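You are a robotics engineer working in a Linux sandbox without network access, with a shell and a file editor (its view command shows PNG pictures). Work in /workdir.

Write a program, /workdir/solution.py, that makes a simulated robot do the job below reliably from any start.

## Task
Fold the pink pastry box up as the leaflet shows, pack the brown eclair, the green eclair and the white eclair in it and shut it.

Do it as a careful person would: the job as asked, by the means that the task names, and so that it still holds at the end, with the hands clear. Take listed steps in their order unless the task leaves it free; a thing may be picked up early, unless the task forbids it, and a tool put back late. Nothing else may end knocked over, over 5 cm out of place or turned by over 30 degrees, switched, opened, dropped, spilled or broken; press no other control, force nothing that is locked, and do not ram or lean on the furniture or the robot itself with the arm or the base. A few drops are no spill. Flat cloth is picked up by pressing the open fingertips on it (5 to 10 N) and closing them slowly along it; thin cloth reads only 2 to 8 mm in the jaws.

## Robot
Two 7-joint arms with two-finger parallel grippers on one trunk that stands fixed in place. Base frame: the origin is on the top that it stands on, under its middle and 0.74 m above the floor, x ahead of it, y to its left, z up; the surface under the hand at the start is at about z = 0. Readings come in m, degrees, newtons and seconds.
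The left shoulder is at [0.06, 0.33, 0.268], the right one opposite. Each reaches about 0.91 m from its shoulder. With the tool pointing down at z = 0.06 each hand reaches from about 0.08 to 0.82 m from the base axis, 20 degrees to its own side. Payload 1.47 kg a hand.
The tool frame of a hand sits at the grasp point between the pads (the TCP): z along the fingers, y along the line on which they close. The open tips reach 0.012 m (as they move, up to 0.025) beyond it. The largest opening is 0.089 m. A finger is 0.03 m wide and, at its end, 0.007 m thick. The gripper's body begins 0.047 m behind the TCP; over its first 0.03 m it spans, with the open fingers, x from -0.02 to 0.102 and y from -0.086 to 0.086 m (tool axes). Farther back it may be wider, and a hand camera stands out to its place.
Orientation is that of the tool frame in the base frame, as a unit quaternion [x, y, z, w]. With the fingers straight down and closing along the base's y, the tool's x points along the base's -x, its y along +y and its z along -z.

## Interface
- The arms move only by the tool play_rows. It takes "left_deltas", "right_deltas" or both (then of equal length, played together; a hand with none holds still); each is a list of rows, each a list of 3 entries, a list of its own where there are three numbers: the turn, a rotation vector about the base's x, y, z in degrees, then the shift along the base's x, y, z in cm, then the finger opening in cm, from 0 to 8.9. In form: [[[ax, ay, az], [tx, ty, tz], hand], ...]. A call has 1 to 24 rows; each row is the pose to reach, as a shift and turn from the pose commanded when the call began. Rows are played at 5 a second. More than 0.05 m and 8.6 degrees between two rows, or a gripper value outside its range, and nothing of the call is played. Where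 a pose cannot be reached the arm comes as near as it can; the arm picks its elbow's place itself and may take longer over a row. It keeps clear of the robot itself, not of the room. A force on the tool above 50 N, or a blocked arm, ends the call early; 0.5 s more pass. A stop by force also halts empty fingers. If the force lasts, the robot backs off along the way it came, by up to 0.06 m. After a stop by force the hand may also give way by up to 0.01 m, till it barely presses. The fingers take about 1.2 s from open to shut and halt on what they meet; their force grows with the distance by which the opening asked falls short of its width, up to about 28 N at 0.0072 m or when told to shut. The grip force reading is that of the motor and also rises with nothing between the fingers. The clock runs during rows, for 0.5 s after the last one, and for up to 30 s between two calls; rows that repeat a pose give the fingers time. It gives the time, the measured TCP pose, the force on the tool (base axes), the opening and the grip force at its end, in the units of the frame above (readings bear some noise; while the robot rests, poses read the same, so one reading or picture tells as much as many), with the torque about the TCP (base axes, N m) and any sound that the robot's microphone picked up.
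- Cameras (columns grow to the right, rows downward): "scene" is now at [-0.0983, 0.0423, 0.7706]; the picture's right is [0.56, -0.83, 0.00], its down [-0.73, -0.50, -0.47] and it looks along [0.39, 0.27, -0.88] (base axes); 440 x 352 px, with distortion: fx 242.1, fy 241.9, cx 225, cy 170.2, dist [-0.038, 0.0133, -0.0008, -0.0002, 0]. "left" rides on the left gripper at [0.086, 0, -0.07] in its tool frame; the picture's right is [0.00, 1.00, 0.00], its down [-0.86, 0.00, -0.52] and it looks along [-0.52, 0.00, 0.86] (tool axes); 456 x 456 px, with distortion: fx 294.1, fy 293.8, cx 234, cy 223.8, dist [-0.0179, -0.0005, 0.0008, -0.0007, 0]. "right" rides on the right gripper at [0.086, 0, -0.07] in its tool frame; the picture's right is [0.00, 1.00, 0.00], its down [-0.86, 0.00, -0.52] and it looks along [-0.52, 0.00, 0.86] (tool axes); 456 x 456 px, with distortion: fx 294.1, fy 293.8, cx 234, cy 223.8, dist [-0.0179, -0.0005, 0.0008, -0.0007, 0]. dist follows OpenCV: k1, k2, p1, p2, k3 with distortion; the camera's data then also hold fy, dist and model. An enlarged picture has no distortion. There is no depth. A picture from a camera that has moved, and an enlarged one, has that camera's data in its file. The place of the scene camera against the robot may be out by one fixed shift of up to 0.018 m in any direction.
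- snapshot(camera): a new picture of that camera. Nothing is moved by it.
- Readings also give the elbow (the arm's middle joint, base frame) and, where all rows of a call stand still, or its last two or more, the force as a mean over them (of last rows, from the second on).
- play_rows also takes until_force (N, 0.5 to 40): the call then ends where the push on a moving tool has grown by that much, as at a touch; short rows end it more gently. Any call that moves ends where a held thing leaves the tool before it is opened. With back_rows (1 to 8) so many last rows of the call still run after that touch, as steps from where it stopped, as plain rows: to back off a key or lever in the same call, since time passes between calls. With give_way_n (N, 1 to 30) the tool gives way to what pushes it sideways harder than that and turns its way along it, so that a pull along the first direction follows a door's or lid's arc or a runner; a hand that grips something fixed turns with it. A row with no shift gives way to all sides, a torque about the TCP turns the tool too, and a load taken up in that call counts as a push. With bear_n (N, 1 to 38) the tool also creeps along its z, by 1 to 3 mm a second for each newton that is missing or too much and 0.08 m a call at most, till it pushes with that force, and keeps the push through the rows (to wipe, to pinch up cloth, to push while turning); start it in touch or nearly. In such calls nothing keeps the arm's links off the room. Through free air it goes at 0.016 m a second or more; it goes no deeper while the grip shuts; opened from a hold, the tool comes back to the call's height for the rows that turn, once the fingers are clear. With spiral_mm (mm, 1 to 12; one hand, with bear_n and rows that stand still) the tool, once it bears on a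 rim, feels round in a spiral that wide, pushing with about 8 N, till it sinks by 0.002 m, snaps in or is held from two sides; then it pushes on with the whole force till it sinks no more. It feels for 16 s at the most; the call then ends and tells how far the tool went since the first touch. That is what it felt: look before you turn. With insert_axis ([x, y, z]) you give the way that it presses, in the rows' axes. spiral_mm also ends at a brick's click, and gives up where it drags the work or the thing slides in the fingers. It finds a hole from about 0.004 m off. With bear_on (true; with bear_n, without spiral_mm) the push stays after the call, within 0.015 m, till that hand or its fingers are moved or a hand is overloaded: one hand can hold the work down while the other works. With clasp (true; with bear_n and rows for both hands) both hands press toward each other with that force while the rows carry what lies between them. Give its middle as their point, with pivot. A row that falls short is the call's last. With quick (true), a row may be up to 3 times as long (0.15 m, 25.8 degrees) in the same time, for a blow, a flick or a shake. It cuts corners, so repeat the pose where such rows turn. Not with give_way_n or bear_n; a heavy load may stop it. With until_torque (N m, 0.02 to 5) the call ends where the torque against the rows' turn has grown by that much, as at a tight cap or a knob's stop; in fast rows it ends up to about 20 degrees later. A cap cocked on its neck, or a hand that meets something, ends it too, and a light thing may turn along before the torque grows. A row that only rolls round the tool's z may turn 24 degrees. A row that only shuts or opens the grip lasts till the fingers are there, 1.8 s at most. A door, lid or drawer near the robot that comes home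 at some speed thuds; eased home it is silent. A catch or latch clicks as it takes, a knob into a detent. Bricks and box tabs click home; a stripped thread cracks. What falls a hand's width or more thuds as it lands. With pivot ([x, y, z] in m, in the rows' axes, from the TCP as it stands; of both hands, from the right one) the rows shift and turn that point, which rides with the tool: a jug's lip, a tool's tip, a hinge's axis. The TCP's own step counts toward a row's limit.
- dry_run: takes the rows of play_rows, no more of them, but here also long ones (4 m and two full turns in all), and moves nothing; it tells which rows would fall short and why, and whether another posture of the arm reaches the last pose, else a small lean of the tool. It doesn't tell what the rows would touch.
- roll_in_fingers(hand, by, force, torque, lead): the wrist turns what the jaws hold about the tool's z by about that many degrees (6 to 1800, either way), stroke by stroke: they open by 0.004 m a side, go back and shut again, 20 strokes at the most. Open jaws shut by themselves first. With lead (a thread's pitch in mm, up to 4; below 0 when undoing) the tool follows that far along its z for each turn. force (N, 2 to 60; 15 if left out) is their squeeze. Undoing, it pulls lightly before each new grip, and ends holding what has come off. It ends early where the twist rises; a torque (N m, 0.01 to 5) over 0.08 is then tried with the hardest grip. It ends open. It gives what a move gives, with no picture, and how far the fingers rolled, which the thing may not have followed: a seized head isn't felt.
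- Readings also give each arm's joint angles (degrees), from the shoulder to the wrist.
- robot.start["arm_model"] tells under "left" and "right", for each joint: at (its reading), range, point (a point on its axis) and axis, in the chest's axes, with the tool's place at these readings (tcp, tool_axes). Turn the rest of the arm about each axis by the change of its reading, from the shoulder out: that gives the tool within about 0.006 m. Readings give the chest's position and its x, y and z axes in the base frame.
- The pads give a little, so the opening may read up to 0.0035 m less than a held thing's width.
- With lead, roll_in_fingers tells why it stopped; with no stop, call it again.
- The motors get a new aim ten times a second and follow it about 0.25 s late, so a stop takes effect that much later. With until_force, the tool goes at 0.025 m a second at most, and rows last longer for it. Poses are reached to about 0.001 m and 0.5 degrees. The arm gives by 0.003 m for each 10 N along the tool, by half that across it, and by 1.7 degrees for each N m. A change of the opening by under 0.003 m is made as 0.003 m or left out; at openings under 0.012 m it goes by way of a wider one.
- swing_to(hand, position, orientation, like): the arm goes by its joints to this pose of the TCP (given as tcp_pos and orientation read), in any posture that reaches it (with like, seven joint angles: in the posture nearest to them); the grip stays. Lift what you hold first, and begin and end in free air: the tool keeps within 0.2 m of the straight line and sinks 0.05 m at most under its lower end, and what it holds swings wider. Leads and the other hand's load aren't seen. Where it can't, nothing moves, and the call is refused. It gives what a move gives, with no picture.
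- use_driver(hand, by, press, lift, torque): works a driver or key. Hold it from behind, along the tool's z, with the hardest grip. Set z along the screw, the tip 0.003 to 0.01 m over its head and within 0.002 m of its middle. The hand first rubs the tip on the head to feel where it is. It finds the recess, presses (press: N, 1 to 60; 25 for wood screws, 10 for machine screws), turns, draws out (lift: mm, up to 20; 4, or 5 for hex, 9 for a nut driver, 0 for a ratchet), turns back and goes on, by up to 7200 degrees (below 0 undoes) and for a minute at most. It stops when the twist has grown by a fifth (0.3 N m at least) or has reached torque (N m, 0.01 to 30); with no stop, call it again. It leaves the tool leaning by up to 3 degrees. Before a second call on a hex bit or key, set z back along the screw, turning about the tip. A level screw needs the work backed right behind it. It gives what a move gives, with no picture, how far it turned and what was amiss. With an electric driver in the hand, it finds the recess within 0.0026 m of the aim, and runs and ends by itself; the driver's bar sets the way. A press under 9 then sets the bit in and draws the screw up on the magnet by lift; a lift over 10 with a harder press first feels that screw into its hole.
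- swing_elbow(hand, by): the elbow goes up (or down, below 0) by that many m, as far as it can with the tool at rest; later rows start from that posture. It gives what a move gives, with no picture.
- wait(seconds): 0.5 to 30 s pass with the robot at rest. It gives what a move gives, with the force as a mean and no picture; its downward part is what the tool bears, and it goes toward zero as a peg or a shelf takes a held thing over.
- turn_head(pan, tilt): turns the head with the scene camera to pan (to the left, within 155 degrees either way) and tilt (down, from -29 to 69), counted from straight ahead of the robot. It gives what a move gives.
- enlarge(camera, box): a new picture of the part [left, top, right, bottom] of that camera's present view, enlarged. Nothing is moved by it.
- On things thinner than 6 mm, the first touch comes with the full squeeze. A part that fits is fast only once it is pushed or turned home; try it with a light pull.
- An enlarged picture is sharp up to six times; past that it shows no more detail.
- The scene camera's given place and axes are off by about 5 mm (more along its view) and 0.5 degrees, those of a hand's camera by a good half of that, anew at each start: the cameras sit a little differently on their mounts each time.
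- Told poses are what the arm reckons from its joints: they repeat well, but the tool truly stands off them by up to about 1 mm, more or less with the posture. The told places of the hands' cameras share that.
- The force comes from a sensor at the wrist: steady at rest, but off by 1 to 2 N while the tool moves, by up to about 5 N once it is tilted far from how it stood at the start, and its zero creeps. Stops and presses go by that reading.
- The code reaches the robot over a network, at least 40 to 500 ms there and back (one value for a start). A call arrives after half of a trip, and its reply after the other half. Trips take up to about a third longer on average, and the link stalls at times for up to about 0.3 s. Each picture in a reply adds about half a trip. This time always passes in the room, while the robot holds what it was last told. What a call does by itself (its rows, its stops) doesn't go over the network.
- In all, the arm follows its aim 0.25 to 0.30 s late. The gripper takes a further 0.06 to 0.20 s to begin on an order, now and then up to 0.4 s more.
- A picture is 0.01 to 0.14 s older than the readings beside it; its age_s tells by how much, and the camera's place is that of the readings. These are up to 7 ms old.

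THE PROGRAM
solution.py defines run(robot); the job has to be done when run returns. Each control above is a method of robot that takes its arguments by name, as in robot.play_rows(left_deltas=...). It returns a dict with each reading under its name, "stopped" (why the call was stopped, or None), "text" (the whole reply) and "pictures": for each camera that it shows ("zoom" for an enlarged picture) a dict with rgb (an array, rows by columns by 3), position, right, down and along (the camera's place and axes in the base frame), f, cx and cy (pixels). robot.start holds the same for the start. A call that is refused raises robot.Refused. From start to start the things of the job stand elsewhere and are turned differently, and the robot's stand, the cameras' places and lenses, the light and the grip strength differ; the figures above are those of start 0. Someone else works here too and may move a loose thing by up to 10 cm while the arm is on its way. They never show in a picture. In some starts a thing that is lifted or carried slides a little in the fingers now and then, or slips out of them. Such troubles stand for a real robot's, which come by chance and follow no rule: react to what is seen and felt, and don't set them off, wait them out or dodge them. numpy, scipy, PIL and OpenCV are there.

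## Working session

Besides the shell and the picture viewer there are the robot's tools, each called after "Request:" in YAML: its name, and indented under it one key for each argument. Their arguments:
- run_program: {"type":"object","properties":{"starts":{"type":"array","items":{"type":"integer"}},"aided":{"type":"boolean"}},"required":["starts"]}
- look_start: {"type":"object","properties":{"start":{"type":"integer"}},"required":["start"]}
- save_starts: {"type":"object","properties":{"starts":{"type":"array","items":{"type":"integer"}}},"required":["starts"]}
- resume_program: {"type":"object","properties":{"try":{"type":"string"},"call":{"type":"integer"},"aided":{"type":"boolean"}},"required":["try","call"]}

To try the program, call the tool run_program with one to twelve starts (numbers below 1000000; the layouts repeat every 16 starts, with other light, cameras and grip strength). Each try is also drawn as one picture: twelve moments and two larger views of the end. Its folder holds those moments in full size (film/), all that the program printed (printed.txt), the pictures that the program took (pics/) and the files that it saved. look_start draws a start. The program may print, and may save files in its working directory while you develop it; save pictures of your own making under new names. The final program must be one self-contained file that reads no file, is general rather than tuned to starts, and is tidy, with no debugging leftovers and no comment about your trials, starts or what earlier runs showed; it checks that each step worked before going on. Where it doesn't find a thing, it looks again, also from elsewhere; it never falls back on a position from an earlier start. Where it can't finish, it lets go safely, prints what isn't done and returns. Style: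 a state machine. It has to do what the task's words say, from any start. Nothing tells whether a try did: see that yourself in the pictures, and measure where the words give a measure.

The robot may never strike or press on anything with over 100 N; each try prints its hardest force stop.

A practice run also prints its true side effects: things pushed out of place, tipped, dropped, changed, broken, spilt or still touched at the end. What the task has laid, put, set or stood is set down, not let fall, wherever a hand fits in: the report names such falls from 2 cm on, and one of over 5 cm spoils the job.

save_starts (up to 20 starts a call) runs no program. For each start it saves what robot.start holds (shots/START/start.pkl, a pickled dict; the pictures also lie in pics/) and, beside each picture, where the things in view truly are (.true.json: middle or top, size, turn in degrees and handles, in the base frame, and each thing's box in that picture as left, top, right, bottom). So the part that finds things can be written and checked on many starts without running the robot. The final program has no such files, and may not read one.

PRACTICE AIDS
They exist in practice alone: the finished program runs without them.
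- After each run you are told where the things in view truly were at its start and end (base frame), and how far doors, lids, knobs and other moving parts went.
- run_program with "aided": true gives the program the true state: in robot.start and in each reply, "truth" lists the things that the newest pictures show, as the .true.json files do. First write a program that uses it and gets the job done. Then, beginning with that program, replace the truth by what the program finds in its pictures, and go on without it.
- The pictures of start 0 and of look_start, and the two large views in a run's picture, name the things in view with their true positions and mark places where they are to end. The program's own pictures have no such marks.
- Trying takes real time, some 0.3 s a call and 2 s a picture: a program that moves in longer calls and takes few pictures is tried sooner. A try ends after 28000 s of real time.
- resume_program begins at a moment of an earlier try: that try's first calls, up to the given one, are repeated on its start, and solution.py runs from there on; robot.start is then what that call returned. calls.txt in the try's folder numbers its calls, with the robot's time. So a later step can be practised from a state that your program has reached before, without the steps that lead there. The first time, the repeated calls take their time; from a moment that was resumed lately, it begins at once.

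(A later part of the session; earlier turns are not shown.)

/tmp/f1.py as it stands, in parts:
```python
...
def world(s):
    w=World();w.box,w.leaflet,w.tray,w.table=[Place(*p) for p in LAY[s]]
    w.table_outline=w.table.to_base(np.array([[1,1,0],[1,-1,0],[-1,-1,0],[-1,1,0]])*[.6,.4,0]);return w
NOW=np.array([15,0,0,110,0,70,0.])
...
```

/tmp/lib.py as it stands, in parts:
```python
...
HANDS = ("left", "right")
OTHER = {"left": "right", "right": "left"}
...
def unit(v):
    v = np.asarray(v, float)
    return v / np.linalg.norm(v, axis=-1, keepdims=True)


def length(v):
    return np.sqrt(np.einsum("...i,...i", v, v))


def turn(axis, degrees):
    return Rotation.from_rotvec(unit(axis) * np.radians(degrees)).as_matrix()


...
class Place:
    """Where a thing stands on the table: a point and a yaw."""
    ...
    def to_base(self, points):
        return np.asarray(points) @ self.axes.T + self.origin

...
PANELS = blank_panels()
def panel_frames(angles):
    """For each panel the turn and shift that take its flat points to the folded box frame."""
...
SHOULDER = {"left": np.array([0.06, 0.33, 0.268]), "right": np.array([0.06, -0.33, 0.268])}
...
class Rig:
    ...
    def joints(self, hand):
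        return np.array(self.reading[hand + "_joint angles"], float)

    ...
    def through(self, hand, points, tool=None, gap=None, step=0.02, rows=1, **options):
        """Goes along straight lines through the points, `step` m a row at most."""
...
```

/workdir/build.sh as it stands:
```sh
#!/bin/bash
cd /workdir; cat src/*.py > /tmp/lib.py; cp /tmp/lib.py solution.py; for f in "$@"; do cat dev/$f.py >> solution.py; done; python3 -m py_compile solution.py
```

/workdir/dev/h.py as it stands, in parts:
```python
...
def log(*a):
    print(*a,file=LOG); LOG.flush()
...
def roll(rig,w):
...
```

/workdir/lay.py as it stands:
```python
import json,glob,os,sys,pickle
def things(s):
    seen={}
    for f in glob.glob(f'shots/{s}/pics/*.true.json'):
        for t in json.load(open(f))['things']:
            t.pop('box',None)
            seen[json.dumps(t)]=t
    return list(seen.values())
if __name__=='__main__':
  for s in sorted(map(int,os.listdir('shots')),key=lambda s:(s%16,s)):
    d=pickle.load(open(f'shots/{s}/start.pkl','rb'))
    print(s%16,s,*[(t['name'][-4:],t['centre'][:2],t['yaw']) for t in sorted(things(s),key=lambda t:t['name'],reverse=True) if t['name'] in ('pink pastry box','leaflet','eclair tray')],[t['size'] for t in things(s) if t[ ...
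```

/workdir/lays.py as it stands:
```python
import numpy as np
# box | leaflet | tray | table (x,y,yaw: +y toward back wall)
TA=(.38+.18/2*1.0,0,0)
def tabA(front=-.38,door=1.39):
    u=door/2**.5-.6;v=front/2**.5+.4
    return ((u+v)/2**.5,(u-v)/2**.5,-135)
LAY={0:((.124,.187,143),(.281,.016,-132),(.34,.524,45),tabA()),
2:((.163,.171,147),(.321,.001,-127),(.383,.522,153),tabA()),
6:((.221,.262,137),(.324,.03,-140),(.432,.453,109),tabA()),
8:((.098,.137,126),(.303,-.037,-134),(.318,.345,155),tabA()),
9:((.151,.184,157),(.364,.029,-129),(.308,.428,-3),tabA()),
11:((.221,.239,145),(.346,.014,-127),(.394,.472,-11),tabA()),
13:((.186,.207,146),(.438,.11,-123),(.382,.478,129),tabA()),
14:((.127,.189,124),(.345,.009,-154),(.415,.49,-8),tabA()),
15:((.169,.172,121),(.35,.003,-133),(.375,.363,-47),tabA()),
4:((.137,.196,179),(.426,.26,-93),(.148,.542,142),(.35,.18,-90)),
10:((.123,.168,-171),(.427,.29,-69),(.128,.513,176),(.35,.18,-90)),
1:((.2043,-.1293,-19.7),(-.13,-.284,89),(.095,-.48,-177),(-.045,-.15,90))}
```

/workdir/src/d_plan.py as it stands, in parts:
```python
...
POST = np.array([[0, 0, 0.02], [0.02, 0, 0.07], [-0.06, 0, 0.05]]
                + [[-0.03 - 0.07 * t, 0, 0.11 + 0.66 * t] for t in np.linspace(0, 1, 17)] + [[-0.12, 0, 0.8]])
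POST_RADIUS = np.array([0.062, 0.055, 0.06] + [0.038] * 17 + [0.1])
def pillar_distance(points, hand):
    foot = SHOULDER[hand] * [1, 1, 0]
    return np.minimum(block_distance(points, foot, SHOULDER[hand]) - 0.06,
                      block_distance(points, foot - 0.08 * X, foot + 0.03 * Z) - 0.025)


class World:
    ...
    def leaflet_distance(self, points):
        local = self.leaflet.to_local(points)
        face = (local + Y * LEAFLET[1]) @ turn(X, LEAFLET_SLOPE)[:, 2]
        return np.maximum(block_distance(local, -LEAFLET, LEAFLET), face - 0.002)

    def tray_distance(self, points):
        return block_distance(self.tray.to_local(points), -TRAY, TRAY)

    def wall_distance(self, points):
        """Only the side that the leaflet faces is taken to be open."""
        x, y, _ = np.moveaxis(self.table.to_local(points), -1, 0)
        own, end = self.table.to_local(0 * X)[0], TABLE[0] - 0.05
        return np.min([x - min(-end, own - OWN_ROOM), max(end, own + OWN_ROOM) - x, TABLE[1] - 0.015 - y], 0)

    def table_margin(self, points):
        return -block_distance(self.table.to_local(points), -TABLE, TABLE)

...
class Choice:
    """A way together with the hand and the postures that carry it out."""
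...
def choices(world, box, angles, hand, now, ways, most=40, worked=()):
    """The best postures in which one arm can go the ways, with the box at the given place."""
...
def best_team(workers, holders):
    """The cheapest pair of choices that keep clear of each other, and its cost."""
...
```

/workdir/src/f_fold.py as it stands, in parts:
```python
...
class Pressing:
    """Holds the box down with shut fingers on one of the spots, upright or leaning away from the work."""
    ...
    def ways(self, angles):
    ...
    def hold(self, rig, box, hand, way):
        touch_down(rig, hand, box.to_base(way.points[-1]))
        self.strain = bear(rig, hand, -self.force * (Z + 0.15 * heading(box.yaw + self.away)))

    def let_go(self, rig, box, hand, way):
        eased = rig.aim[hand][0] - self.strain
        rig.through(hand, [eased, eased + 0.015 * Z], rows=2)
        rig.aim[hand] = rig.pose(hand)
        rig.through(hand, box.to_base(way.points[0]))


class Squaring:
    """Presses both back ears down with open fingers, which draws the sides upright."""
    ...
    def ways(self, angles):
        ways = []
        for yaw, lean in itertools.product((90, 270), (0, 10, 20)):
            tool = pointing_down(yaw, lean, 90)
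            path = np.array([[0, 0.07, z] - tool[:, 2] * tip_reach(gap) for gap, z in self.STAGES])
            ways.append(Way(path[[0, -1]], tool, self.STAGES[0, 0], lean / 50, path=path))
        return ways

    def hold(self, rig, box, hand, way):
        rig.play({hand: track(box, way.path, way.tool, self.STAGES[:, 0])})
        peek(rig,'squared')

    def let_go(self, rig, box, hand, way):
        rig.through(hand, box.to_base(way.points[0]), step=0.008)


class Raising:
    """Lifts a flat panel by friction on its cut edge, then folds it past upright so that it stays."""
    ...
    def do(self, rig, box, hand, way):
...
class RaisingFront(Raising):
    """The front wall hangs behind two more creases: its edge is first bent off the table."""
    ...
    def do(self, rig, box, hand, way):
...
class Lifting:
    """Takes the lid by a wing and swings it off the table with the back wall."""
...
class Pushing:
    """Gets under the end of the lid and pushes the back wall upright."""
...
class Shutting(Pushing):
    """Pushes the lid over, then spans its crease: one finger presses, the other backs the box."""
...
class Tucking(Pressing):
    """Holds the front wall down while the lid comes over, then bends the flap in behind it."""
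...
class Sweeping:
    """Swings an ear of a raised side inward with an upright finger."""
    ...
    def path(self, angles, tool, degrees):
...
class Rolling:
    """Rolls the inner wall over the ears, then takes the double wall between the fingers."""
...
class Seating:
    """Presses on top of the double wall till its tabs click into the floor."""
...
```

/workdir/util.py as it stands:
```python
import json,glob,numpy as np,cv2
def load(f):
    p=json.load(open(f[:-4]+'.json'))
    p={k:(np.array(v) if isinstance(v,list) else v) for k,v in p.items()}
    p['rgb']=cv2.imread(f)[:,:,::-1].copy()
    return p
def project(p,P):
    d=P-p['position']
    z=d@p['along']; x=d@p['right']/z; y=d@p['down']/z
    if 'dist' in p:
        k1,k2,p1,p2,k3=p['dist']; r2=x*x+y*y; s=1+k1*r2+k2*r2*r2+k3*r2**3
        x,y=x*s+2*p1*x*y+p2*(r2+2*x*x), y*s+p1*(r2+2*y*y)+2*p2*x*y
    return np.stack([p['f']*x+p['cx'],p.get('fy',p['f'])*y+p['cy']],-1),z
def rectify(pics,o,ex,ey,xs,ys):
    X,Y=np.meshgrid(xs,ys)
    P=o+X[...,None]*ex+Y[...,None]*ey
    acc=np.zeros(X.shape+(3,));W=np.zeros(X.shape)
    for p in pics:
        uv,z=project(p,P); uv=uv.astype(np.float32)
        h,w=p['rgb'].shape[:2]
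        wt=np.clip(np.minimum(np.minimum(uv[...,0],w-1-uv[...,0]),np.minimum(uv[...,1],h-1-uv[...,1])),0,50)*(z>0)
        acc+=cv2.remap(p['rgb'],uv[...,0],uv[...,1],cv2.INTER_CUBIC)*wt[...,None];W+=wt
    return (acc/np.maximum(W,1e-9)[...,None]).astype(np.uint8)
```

```bash
cd /workdir && cat > src/g_stage.py <<'E'


# ---------------------------------------------------------------- the steps of the leaflet

FRONT = ("front wall", "wall top", "inner wall")
LID = ("lid", "lid flap", "left lid wing", "right lid wing")


def rim_points(panel, spacing):
    """Points along a panel's outline, and the outward direction at each."""
    points, normals = [], []
    for a, b in zip(panel.outline, np.roll(panel.outline, -1, 0)):
        n = int(length(b - a) / spacing) + 1
        points += [a + (b - a) * (k + 0.5) / n for k in range(n)]
        normals += [unit(np.cross(b - a, Z))] * n
    return np.array(points), np.array(normals)


def card_points(angles):
    return np.vstack([np.vstack([PANELS[name].outline, rim_points(PANELS[name], 0.05)[0]]) @ axes.T + shift
                      for name, (axes, shift) in panel_frames(angles).items()])


def card_room(world, points):
    """Clearance of stacks of card points from the things, and from the stand, whose feet clear flat card."""
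    things = np.minimum(world.leaflet_distance(points), world.tray_distance(points))
    stand = np.min([pillar_distance(points, hand) for hand in HANDS]
                   + [length(points - centre) - radius for centre, radius in zip(POST[:6], POST_RADIUS)], 0)
    return (np.minimum(things, world.wall_distance(points)).min(-1),
            np.where(points[..., 2] > 0.012, stand, 1).min(-1))


class Step:
    """A fold by one hand while the other holds the box."""

    def __init__(self, work, holder, result, sweep=(), worked=()):
        self.name, self.work, self.holder = work.name, work, holder
        self.result, self.sweep, self.worked = result, sweep, worked

    def shape(self, angles):
        """Points of the card in all the states that it goes through."""
        return np.unique(np.vstack([card_points({**angles, **state}) for state in ({}, self.result, *self.sweep)]).round(3), axis=0)

    def teams(self, world, box, angles, now):
        """Gives the cost and the best choices for each hand as the worker."""
        work = self.work.ways(angles)
        for hand in HANDS:
            workers = choices(world, box, angles, hand, now[hand], work, worked=self.worked)
            if workers:
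                yield self.helped(workers, lambda helper, worked=(): choices(
                    world, box, angles, OTHER[hand], now[OTHER[hand]], helper.ways(angles), 200, worked))

    def helped(self, workers, helpers):
        return best_team(workers, helpers(self.holder))

    def run(self, rig, world, team):
        worker, holder = team
        self.holder.hold(rig, world.box, holder.hand, holder.way)
        self.work.do(rig, world.box, worker.hand, worker.way)
        self.holder.let_go(rig, world.box, holder.hand, holder.way)


class Locking(Step):
    """Rolls the front wall over the ears and clicks its tabs into the floor."""

    def __init__(self):
        square = FRONT + ("left side", "right side", "left front ear", "right front ear")
        super().__init__(Rolling(), Squaring(), dict.fromkeys(square, 90), worked=FRONT)

    def helped(self, workers, helpers):
        holders, seaters, best = helpers(self.holder), helpers(Seating(), FRONT), (np.inf, None)
        for worker in workers:
            cost, team = best_team([worker], holders)
            more, second = best_team([Choice(worker.hand, worker.way, worker.joints[-1:], 0)], seaters)
            if cost + more < best[0]:
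                best = (cost + more, team + second[1:])
        return best


def leaflet_steps():
    """The steps in their order; those in one group may go in any order."""
    words = (("left", -1), ("right", 1))
    sides = [Step(Raising(f"{word} side", 141, (-0.045, 0, 0.045)),
                  Pressing([(-0.03 * s, -0.04), (-0.03 * s, 0.05)], 90 + 90 * s, 34),
                  {f"{word} side": 69}, [{f"{word} side": 25}]) for word, s in words]
    ears = [[Step(Sweeping(f"{word} {end} ear", over), Pressing([(0, y)], 90 * np.sign(y), 12),
                  {f"{word} {end} ear": 80}) for word, _ in words] for end, over, y in (("back", 164, -0.15), ("front", 140, 0.2))]
    front = Step(RaisingFront(), Pressing([(-0.03, 0.045), (0.03, 0.045)], 90, 34),
                 {"front wall": 52, "inner wall": 22}, [{"front wall": 15}], FRONT)
    rims = [Step(Raising(f"{word} lid wing", 166, (-0.0145 * s,)), Pressing([(-0.025 * s, 0.17), (-0.025 * s, 0.22)], 90 + 90 * s, 34),
                 {f"{word} lid wing": 86}, [{f"{word} lid wing": 25}]) for word, s in words]
    flap = Step(Raising("lid flap", 100, (0,)), Pressing([(0, 0.14), (0, 0.16)], -90, 34), {"lid flap": 48})
    lifting = Step(Lifting(), Pressing([(-0.02, -0.03), (0.02, -0.03)], -90, 20), {"back wall": 16}, [{"back wall": 40}], LID)
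    pushing = Step(Pushing(), Pressing([(0, -0.03)], -90, 20), {"back wall": 38}, [{"back wall": 70}], LID)
    closing = Step(Shutting(), Tucking(), {"back wall": 90, "lid": 90, "lid flap": 88}, [{"back wall": 70}], LID)
    return [sides, *ears, [front], [Locking()], rims + [flap], [lifting], [pushing], [closing]]
E
./build.sh; cat > /tmp/f2.py <<'E'
import sys;sys.path.insert(0,'/tmp');sys.path.insert(0,'/workdir')
from f1 import *
steps=[s for g in leaflet_steps() for s in g]
for s in map(int,sys.argv[1:]):
    w=world(s);rng=np.random.default_rng(0)
    C=[Place(*rng.uniform([-.2,-.35,-180],[.6,.55,180])) for _ in range(9000)]
    corners=PANELS['floor'].outline
    C=[c for c in C if w.table_margin(c.to_base(corners)).min()>0 and max(length((c.origin-SHOULDER[h])[:2]) for h in HANDS)<.78]
    ang=dict.fromkeys(PANELS,0.);R=[]
    for st in steps:
        t=time.time();P=st.shape(ang);ok=[]
        for i,c in enumerate(C):
            a,b=card_room(w,c.to_base(P))
            if a>.005 and b>0: ok.append(i)
            if len(ok)>=120: break
        r={i:min([c for c,_ in st.teams(w,C[i],ang,{h:NOW for h in HANDS})]+[np.inf]) for i in ok};R.append(r)
        g=sorted((c,i) for i,c in r.items() if c<99)
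        print(s,st.name,'fit',len(ok),'of',ok[-1],'/',len(C),'team',len(g),[(round(c,1),*(C[i].origin[:2]*100).round().astype(int).tolist(),round(C[i].yaw)) for c,i in [(float(c),i) for c,i in g[:3]]],round(time.time()-t),flush=True)
        ang.update(st.result)
    pickle.dump(([(*c.origin[:2],c.yaw) for c in C],R),open(f'/tmp/map{s}.pkl','wb'))
E
export OMP_NUM_THREADS=1; (timeout 560 python3 /tmp/f2.py 8 > /tmp/m8.txt & timeout 560 python3 /tmp/f2.py 0 > /tmp/m0.txt; wait); cat /tmp/m8.txt /tmp/m0.txt
```

```text
8 left side fit 120 of 2683 / 5035 team 56 [(1.1, -6, 12, -20), (1.2, -7, 8, -24), (1.2, -10, 10, -12)] 23
8 right side fit 29 of 4911 / 5035 team 17 [(1.2, 14, 13, 141), (1.5, 11, 10, 134), (1.6, 12, 11, 143)] 10
8 left back ear fit 32 of 4871 / 5035 team 1 [(2.4, -2, 17, 79)] 3
8 right back ear fit 37 of 4871 / 5035 team 8 [(0.9, 14, 13, 116), (1.0, 12, 12, 111), (1.2, 13, 12, 125)] 5
8 left front ear fit 27 of 4815 / 5035 team 8 [(0.9, 8, 16, 97), (0.9, 4, 17, 96), (1.0, 10, 17, 99)] 5
8 right front ear fit 48 of 4815 / 5035 team 3 [(1.3, -6, 20, -124), (2.2, -8, 15, 159), (3.0, 10, 17, 99)] 6
8 front wall fit 23 of 4815 / 5035 team 11 [(1.2, -2, 17, 79), (1.4, 14, 13, 116), (1.6, 13, 12, 125)] 6
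8 inner wall fit 91 of 4981 / 5035 team 15 [(3.2, 14, 15, 103), (3.3, 9, 14, 73), (3.3, 19, 15, 66)] 17
8 left lid wing fit 120 of 4087 / 5035 team 12 [(3.0, 51, 23, -132), (3.1, 55, 26, -131), (3.2, 50, 24, -128)] 8
8 right lid wing fit 95 of 5021 / 5035 team 12 [(2.2, -4, 17, -83), (2.3, 60, 7, 8), (2.3, 0, 18, -93)] 8
8 lid flap fit 98 of 5021 / 5035 team 21 [(1.3, -1, 18, 120), (1.3, 10, 17, 99), (1.4, 15, 11, 76)] 16
8 back wall fit 95 of 5021 / 5035 team 43 [(1.4, -9, 17, 42), (1.4, -4, 17, -83), (1.5, -3, 16, -79)] 19
8 back wall fit 120 of 4981 / 5035 team 44 [(0.8, 4, 17, 96), (0.9, 5, 14, 91), (0.9, -2, 17, 79)] 17
8 lid fit 120 of 3021 / 5035 team 13 [(1.0, 0, 18, -93), (1.4, 4, 17, 96), (1.8, 3, 19, -88)] 6
0 left side fit 120 of 2847 / 5035 team 58 [(1.1, -6, 12, -20), (1.2, -7, 8, -24), (1.2, -10, 10, -12)] 26
0 right side fit 28 of 4911 / 5035 team 22 [(1.1, 59, 17, 27), (1.3, 59, 22, 46), (1.6, 58, 23, 42)] 9
0 left back ear fit 36 of 4815 / 5035 team 12 [(0.6, 34, 31, 89), (0.9, 53, 29, -102), (0.9, 52, 28, -106)] 5
0 right back ear fit 46 of 4815 / 5035 team 10 [(0.7, 59, 12, -4), (0.9, 53, 29, -102), (1.0, 52, 28, -106)] 5
0 left front ear fit 42 of 4815 / 5035 team 14 [(0.8, 50, 26, -146), (0.9, 49, 30, -142), (0.9, 49, 30, -136)] 6
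0 right front ear fit 62 of 4815 / 5035 team 5 [(1.3, 49, 30, -142), (1.3, 49, 30, -136), (1.4, 50, 26, -146)] 5
0 front wall fit 31 of 4815 / 5035 team 18 [(0.8, 34, 31, 89), (1.2, 58, 4, -41), (1.3, 51, -5, -35)] 6
0 inner wall fit 102 of 4815 / 5035 team 3 [(4.5, 9, 14, 73), (4.8, 50, 26, -146), (5.9, 9, 14, 82)] 11
0 left lid wing fit 120 of 3518 / 5035 team 17 [(1.6, 49, 30, -136), (1.6, 49, 29, -126), (1.7, 50, 24, -128)] 8
0 right lid wing fit 120 of 4030 / 5035 team 22 [(1.4, 50, 26, -146), (1.7, 51, 23, -132), (1.8, 60, 15, 47)] 10
0 lid flap fit 120 of 3591 / 5035 team 38 [(0.8, 50, -7, -27), (0.9, 49, -9, -36), (0.9, 51, -5, -35)] 14
0 back wall fit 120 of 3678 / 5035 team 52 [(1.0, 57, 4, -13), (1.1, 58, 10, 21), (1.1, 57, 0, -13)] 19
0 back wall fit 120 of 2953 / 5035 team 41 [(0.7, 50, -7, -27), (0.7, 57, 4, -13), (0.8, 57, 0, -13)] 14
0 lid fit 120 of 2298 / 5035 team 10 [(1.9, 20, 28, -22), (2.1, 4, 17, 96), (2.2, 23, 28, -12)] 5
```

```bash
cd /workdir && cat > /tmp/f3.py <<'E'
import sys;sys.path.insert(0,'/tmp');sys.path.insert(0,'/workdir')
from f1 import *
steps=[s for g in leaflet_steps() for s in g]
def cost(w,st,c,ang): return min([c for c,_ in st.teams(w,c,ang,{h:NOW for h in HANDS})]+[np.inf])
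w=world(8);home=w.leaflet;w.leaflet=Place((.71+.27)/2**.5,(.71-.27)/2**.5,-135)
if sys.argv[1]=='a':
  for c in ((.29,.03,180),(.33,.06,180),(.29,.03,160),(.29,.05,140),(.36,.05,160),(.24,.1,180)):
    ang=dict.fromkeys(PANELS,0.);r=[]
    for st in steps: r.append(round(float(cost(w,st,Place(*c),ang)),1));ang.update(st.result)
    print(c,r,flush=True)
else:
  ang=dict.fromkeys(PANELS,0.)
  for st in steps[:-1]: ang.update(st.result)
  st=steps[-1];P=st.shape(ang);E=card_points({**ang,**st.result})
  for s in (8,0,6,15):
    w2=world(s);home=w2.leaflet;w2.leaflet=w.leaflet;hw=world(s);r=[];n=0
    for x,y,a in itertools.product(np.arange(.1,.55,.03),np.arange(-.25,.3,.03),(130,155,180,205)):
        c=Place(x,y,a)
        if min(card_room(w2,c.to_base(P)))>.005 and .01<hw.leaflet_distance(c.to_base(E)).min()<.05:
            k=cost(w2,st,c,ang);n+=1
            if k<99: r.append((round(float(k),1),round(x*100),round(y*100),a))
    print(s,n,len(r),sorted(r)[:14],flush=True)
E
export OMP_NUM_THREADS=1; (timeout 560 python3 /tmp/f3.py a > /tmp/m8.txt & timeout 560 python3 /tmp/f3.py b > /tmp/m0.txt; wait); cat /tmp/m8.txt /tmp/m0.txt
```

```text
(0.29, 0.03, 180) [0.5, 1.2, 0.7, 1.1, 0.8, 1.3, 1.2, 1.9, 2.0, 1.3, 2.0, 3.0, inf, inf]
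(0.33, 0.06, 180) [0.9, 0.7, 0.6, 0.7, 0.6, 1.1, inf, 1.9, 1.8, 1.3, 1.8, 1.6, inf, inf]
(0.29, 0.03, 160) [0.5, 1.0, 0.5, 0.7, 0.7, 1.7, 2.2, 2.1, 1.4, inf, 1.8, inf, inf, inf]
(0.29, 0.05, 140) [0.6, 0.6, 0.4, 0.5, 0.5, 1.0, 1.1, 2.2, 1.7, inf, 1.8, inf, 3.6, inf]
(0.36, 0.05, 160) [0.6, 0.7, 0.4, 0.6, 0.7, 1.3, 1.0, 2.6, inf, 1.5, 1.3, 2.5, inf, inf]
(0.24, 0.1, 180) [0.9, 1.2, 1.3, 2.5, 1.2, 2.4, inf, 2.9, 1.3, 1.3, 1.3, 2.8, inf, 3.4]
8 17 1 [(3.8, 19, 20, 180)]
0 34 4 [(1.5, 22, 29, 180), (1.7, 25, 29, 205), (1.9, 22, 26, 205), (3.3, 22, 26, 155)]
6 46 15 [(1.0, 28, 29, 180), (1.1, 25, 29, 180), (1.1, 28, 26, 205), (1.2, 25, 26, 180), (1.2, 31, 29, 205), (1.3, 28, 29, 205), (1.4, 25, 26, 205), (1.6, 25, 23, 205), (1.7, 22, 26, 180), (2.4, 22, 23, 180), (2.5, 22, 23, 155), (2.5, 25, 26, 155), (2.7, 19, 20, 180), (2.8, 22, 26, 155)]
15 25 8 [(1.6, 25, 23, 205), (1.9, 22, 20, 180), (2.1, 25, 20, 205), (2.9, 19, 17, 180), (3.5, 19, 14, 180), (3.5, 22, 17, 155), (3.5, 25, 23, 180), (4.7, 22, 20, 155)]
```

```bash
cd /workdir; cat > /tmp/x.py <<'E'
import sys;sys.path.insert(0,'/workdir')
from util import *
import pickle
A=[];B=[]
for s in (0,1,4,7):
    D=pickle.load(open(f'/workdir/runs/055_start{s}/survey.pkl','rb'))
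    P=[{a:(np.array(v) if isinstance(v,list) else v) for a,v in p.items()} for p in D['head'][:5]]
    g=np.linspace(1.05,-.85,380);im=rectify(P,np.zeros(3),np.array([0,1.,0]),np.array([1.,0,0]),g,g)[:,:,::-1].copy()
    for k in np.arange(-.8,1.01,.2): v=int((1.05-k)*200);im[v,:6]=255;im[:6,v]=255
    A.append(im)
    if s==0: B+=[D['ecl'][0],D['hand'][0],D['parked'][0]]
    if s==4: B+=D['ecl']
B=[cv2.resize(p['rgb'][:,:,::-1],(380,380),interpolation=cv2.INTER_AREA) for p in B];B+=[B[0]*0]*(4-len(B))
cv2.imwrite('/workdir/view/m.png',np.vstack([np.hstack(A),np.hstack(B)]))
E
python3 /tmp/x.py; ls runs/052_start1/pics | head -8
```

```text
330_left.json
330_left.png
331_scene.json
331_scene.png
332_left.json
332_left.png
333_right.json
333_right.png
```

View /workdir/view/m.png

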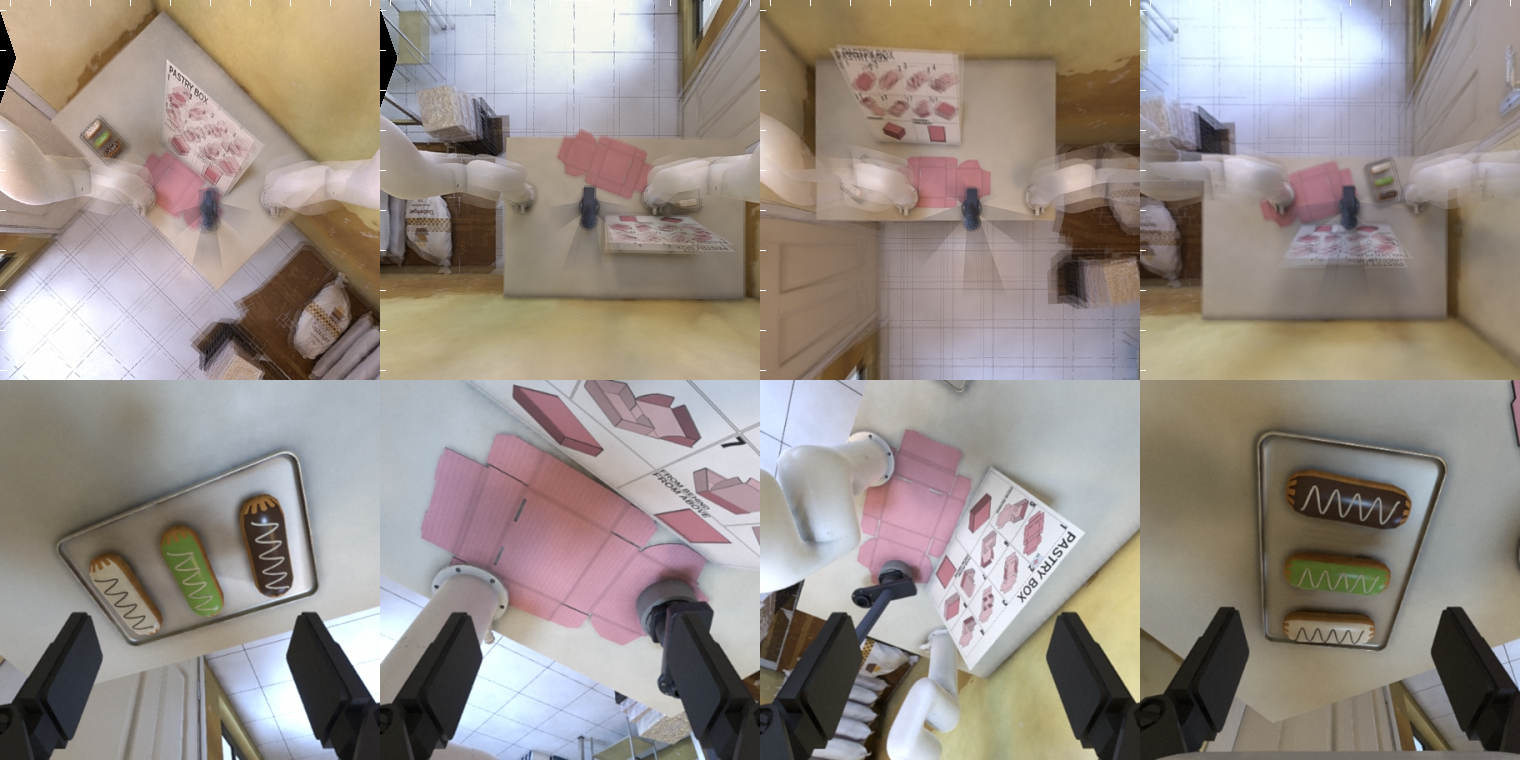

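```bash
cd /workdir && cat > /tmp/x.py <<'E'
import sys;sys.path.insert(0,'/tmp');sys.path.insert(0,'/workdir')
from f1 import *
from util import rectify,load
from lay import things
A=[]
def face(p,pl):
    p={a:(np.array(v) if isinstance(v,list) else v) for a,v in p.items()}
    xs=np.arange(-.24,.24,.001);ys=np.arange(.34,-.03,-.001)
    im=rectify([p],pl.to_base([0,-.0965,0]),pl.axes@X,pl.axes@turn(X,60)@Y,xs,ys)
    l=np.log(im+8.);m=(l@[1,-2,1]>.22)&(l[...,0]-l[...,1]>.12);m=ndimage.binary_opening(m,iterations=2);lab,n=ndimage.label(m)
    print([(round(xs[round(c[1])]*1e3),round(ys[round(c[0])]*1e3),int((lab==i+1).sum()//100),round(float(np.median((l@[1,-2,1])[lab==i+1])),2)) for i,c in enumerate(ndimage.center_of_mass(m,lab,range(1,n+1))) if (lab==i+1).sum()>500])
    im=im[:,:,::-1].copy();cv2.rectangle(im,(30,340),(450,340-305),(0,200,0));A.append(im)
D=pickle.load(open('/workdir/runs/055_start0/survey.pkl','rb'));face(D['parked'][0],world(0).leaflet)
D=pickle.load(open('/workdir/runs/055_start4/survey.pkl','rb'));face(D['parked'][0],world(4).leaflet);face(D['head'][2],world(4).leaflet)
B=[]
for s in (0,4):
    D=pickle.load(open(f'/workdir/runs/055_start{s}/survey.pkl','rb'));l=np.log(cv2.GaussianBlur(D['ecl'][0]['rgb'],(0,0),.8)+8.)[40:340,50:410]
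    B+=[cv2.applyColorMap((np.clip(v,0,1)*255).astype(np.uint8),cv2.COLORMAP_JET) for v in ((l[...,0]-l[...,2])/1.5,(l[...,0]-l[...,1])+.4)]
cv2.imwrite('/workdir/view/m.png',np.vstack([np.hstack(A),np.hstack(B)]))
E
python3 /tmp/x.py
```

```text
[(-150, 215, 28, 0.37), (159, 145, 22, 0.4), (66, 122, 6, 0.34), (-97, 45, 49, 0.42), (106, 43, 50, 0.45), (26, -21, 28, 0.37), (178, -20, 13, 0.39)]
[(151, 153, 20, 0.39), (62, 129, 5, 0.34), (-99, 54, 42, 0.34), (99, 52, 47, 0.41)]
[(-144, 224, 26, 0.38), (136, 220, 5, 0.29), (67, 145, 18, 0.24), (161, 151, 27, 0.4), (-91, 57, 43, 0.39), (108, 54, 51, 0.46)]
```

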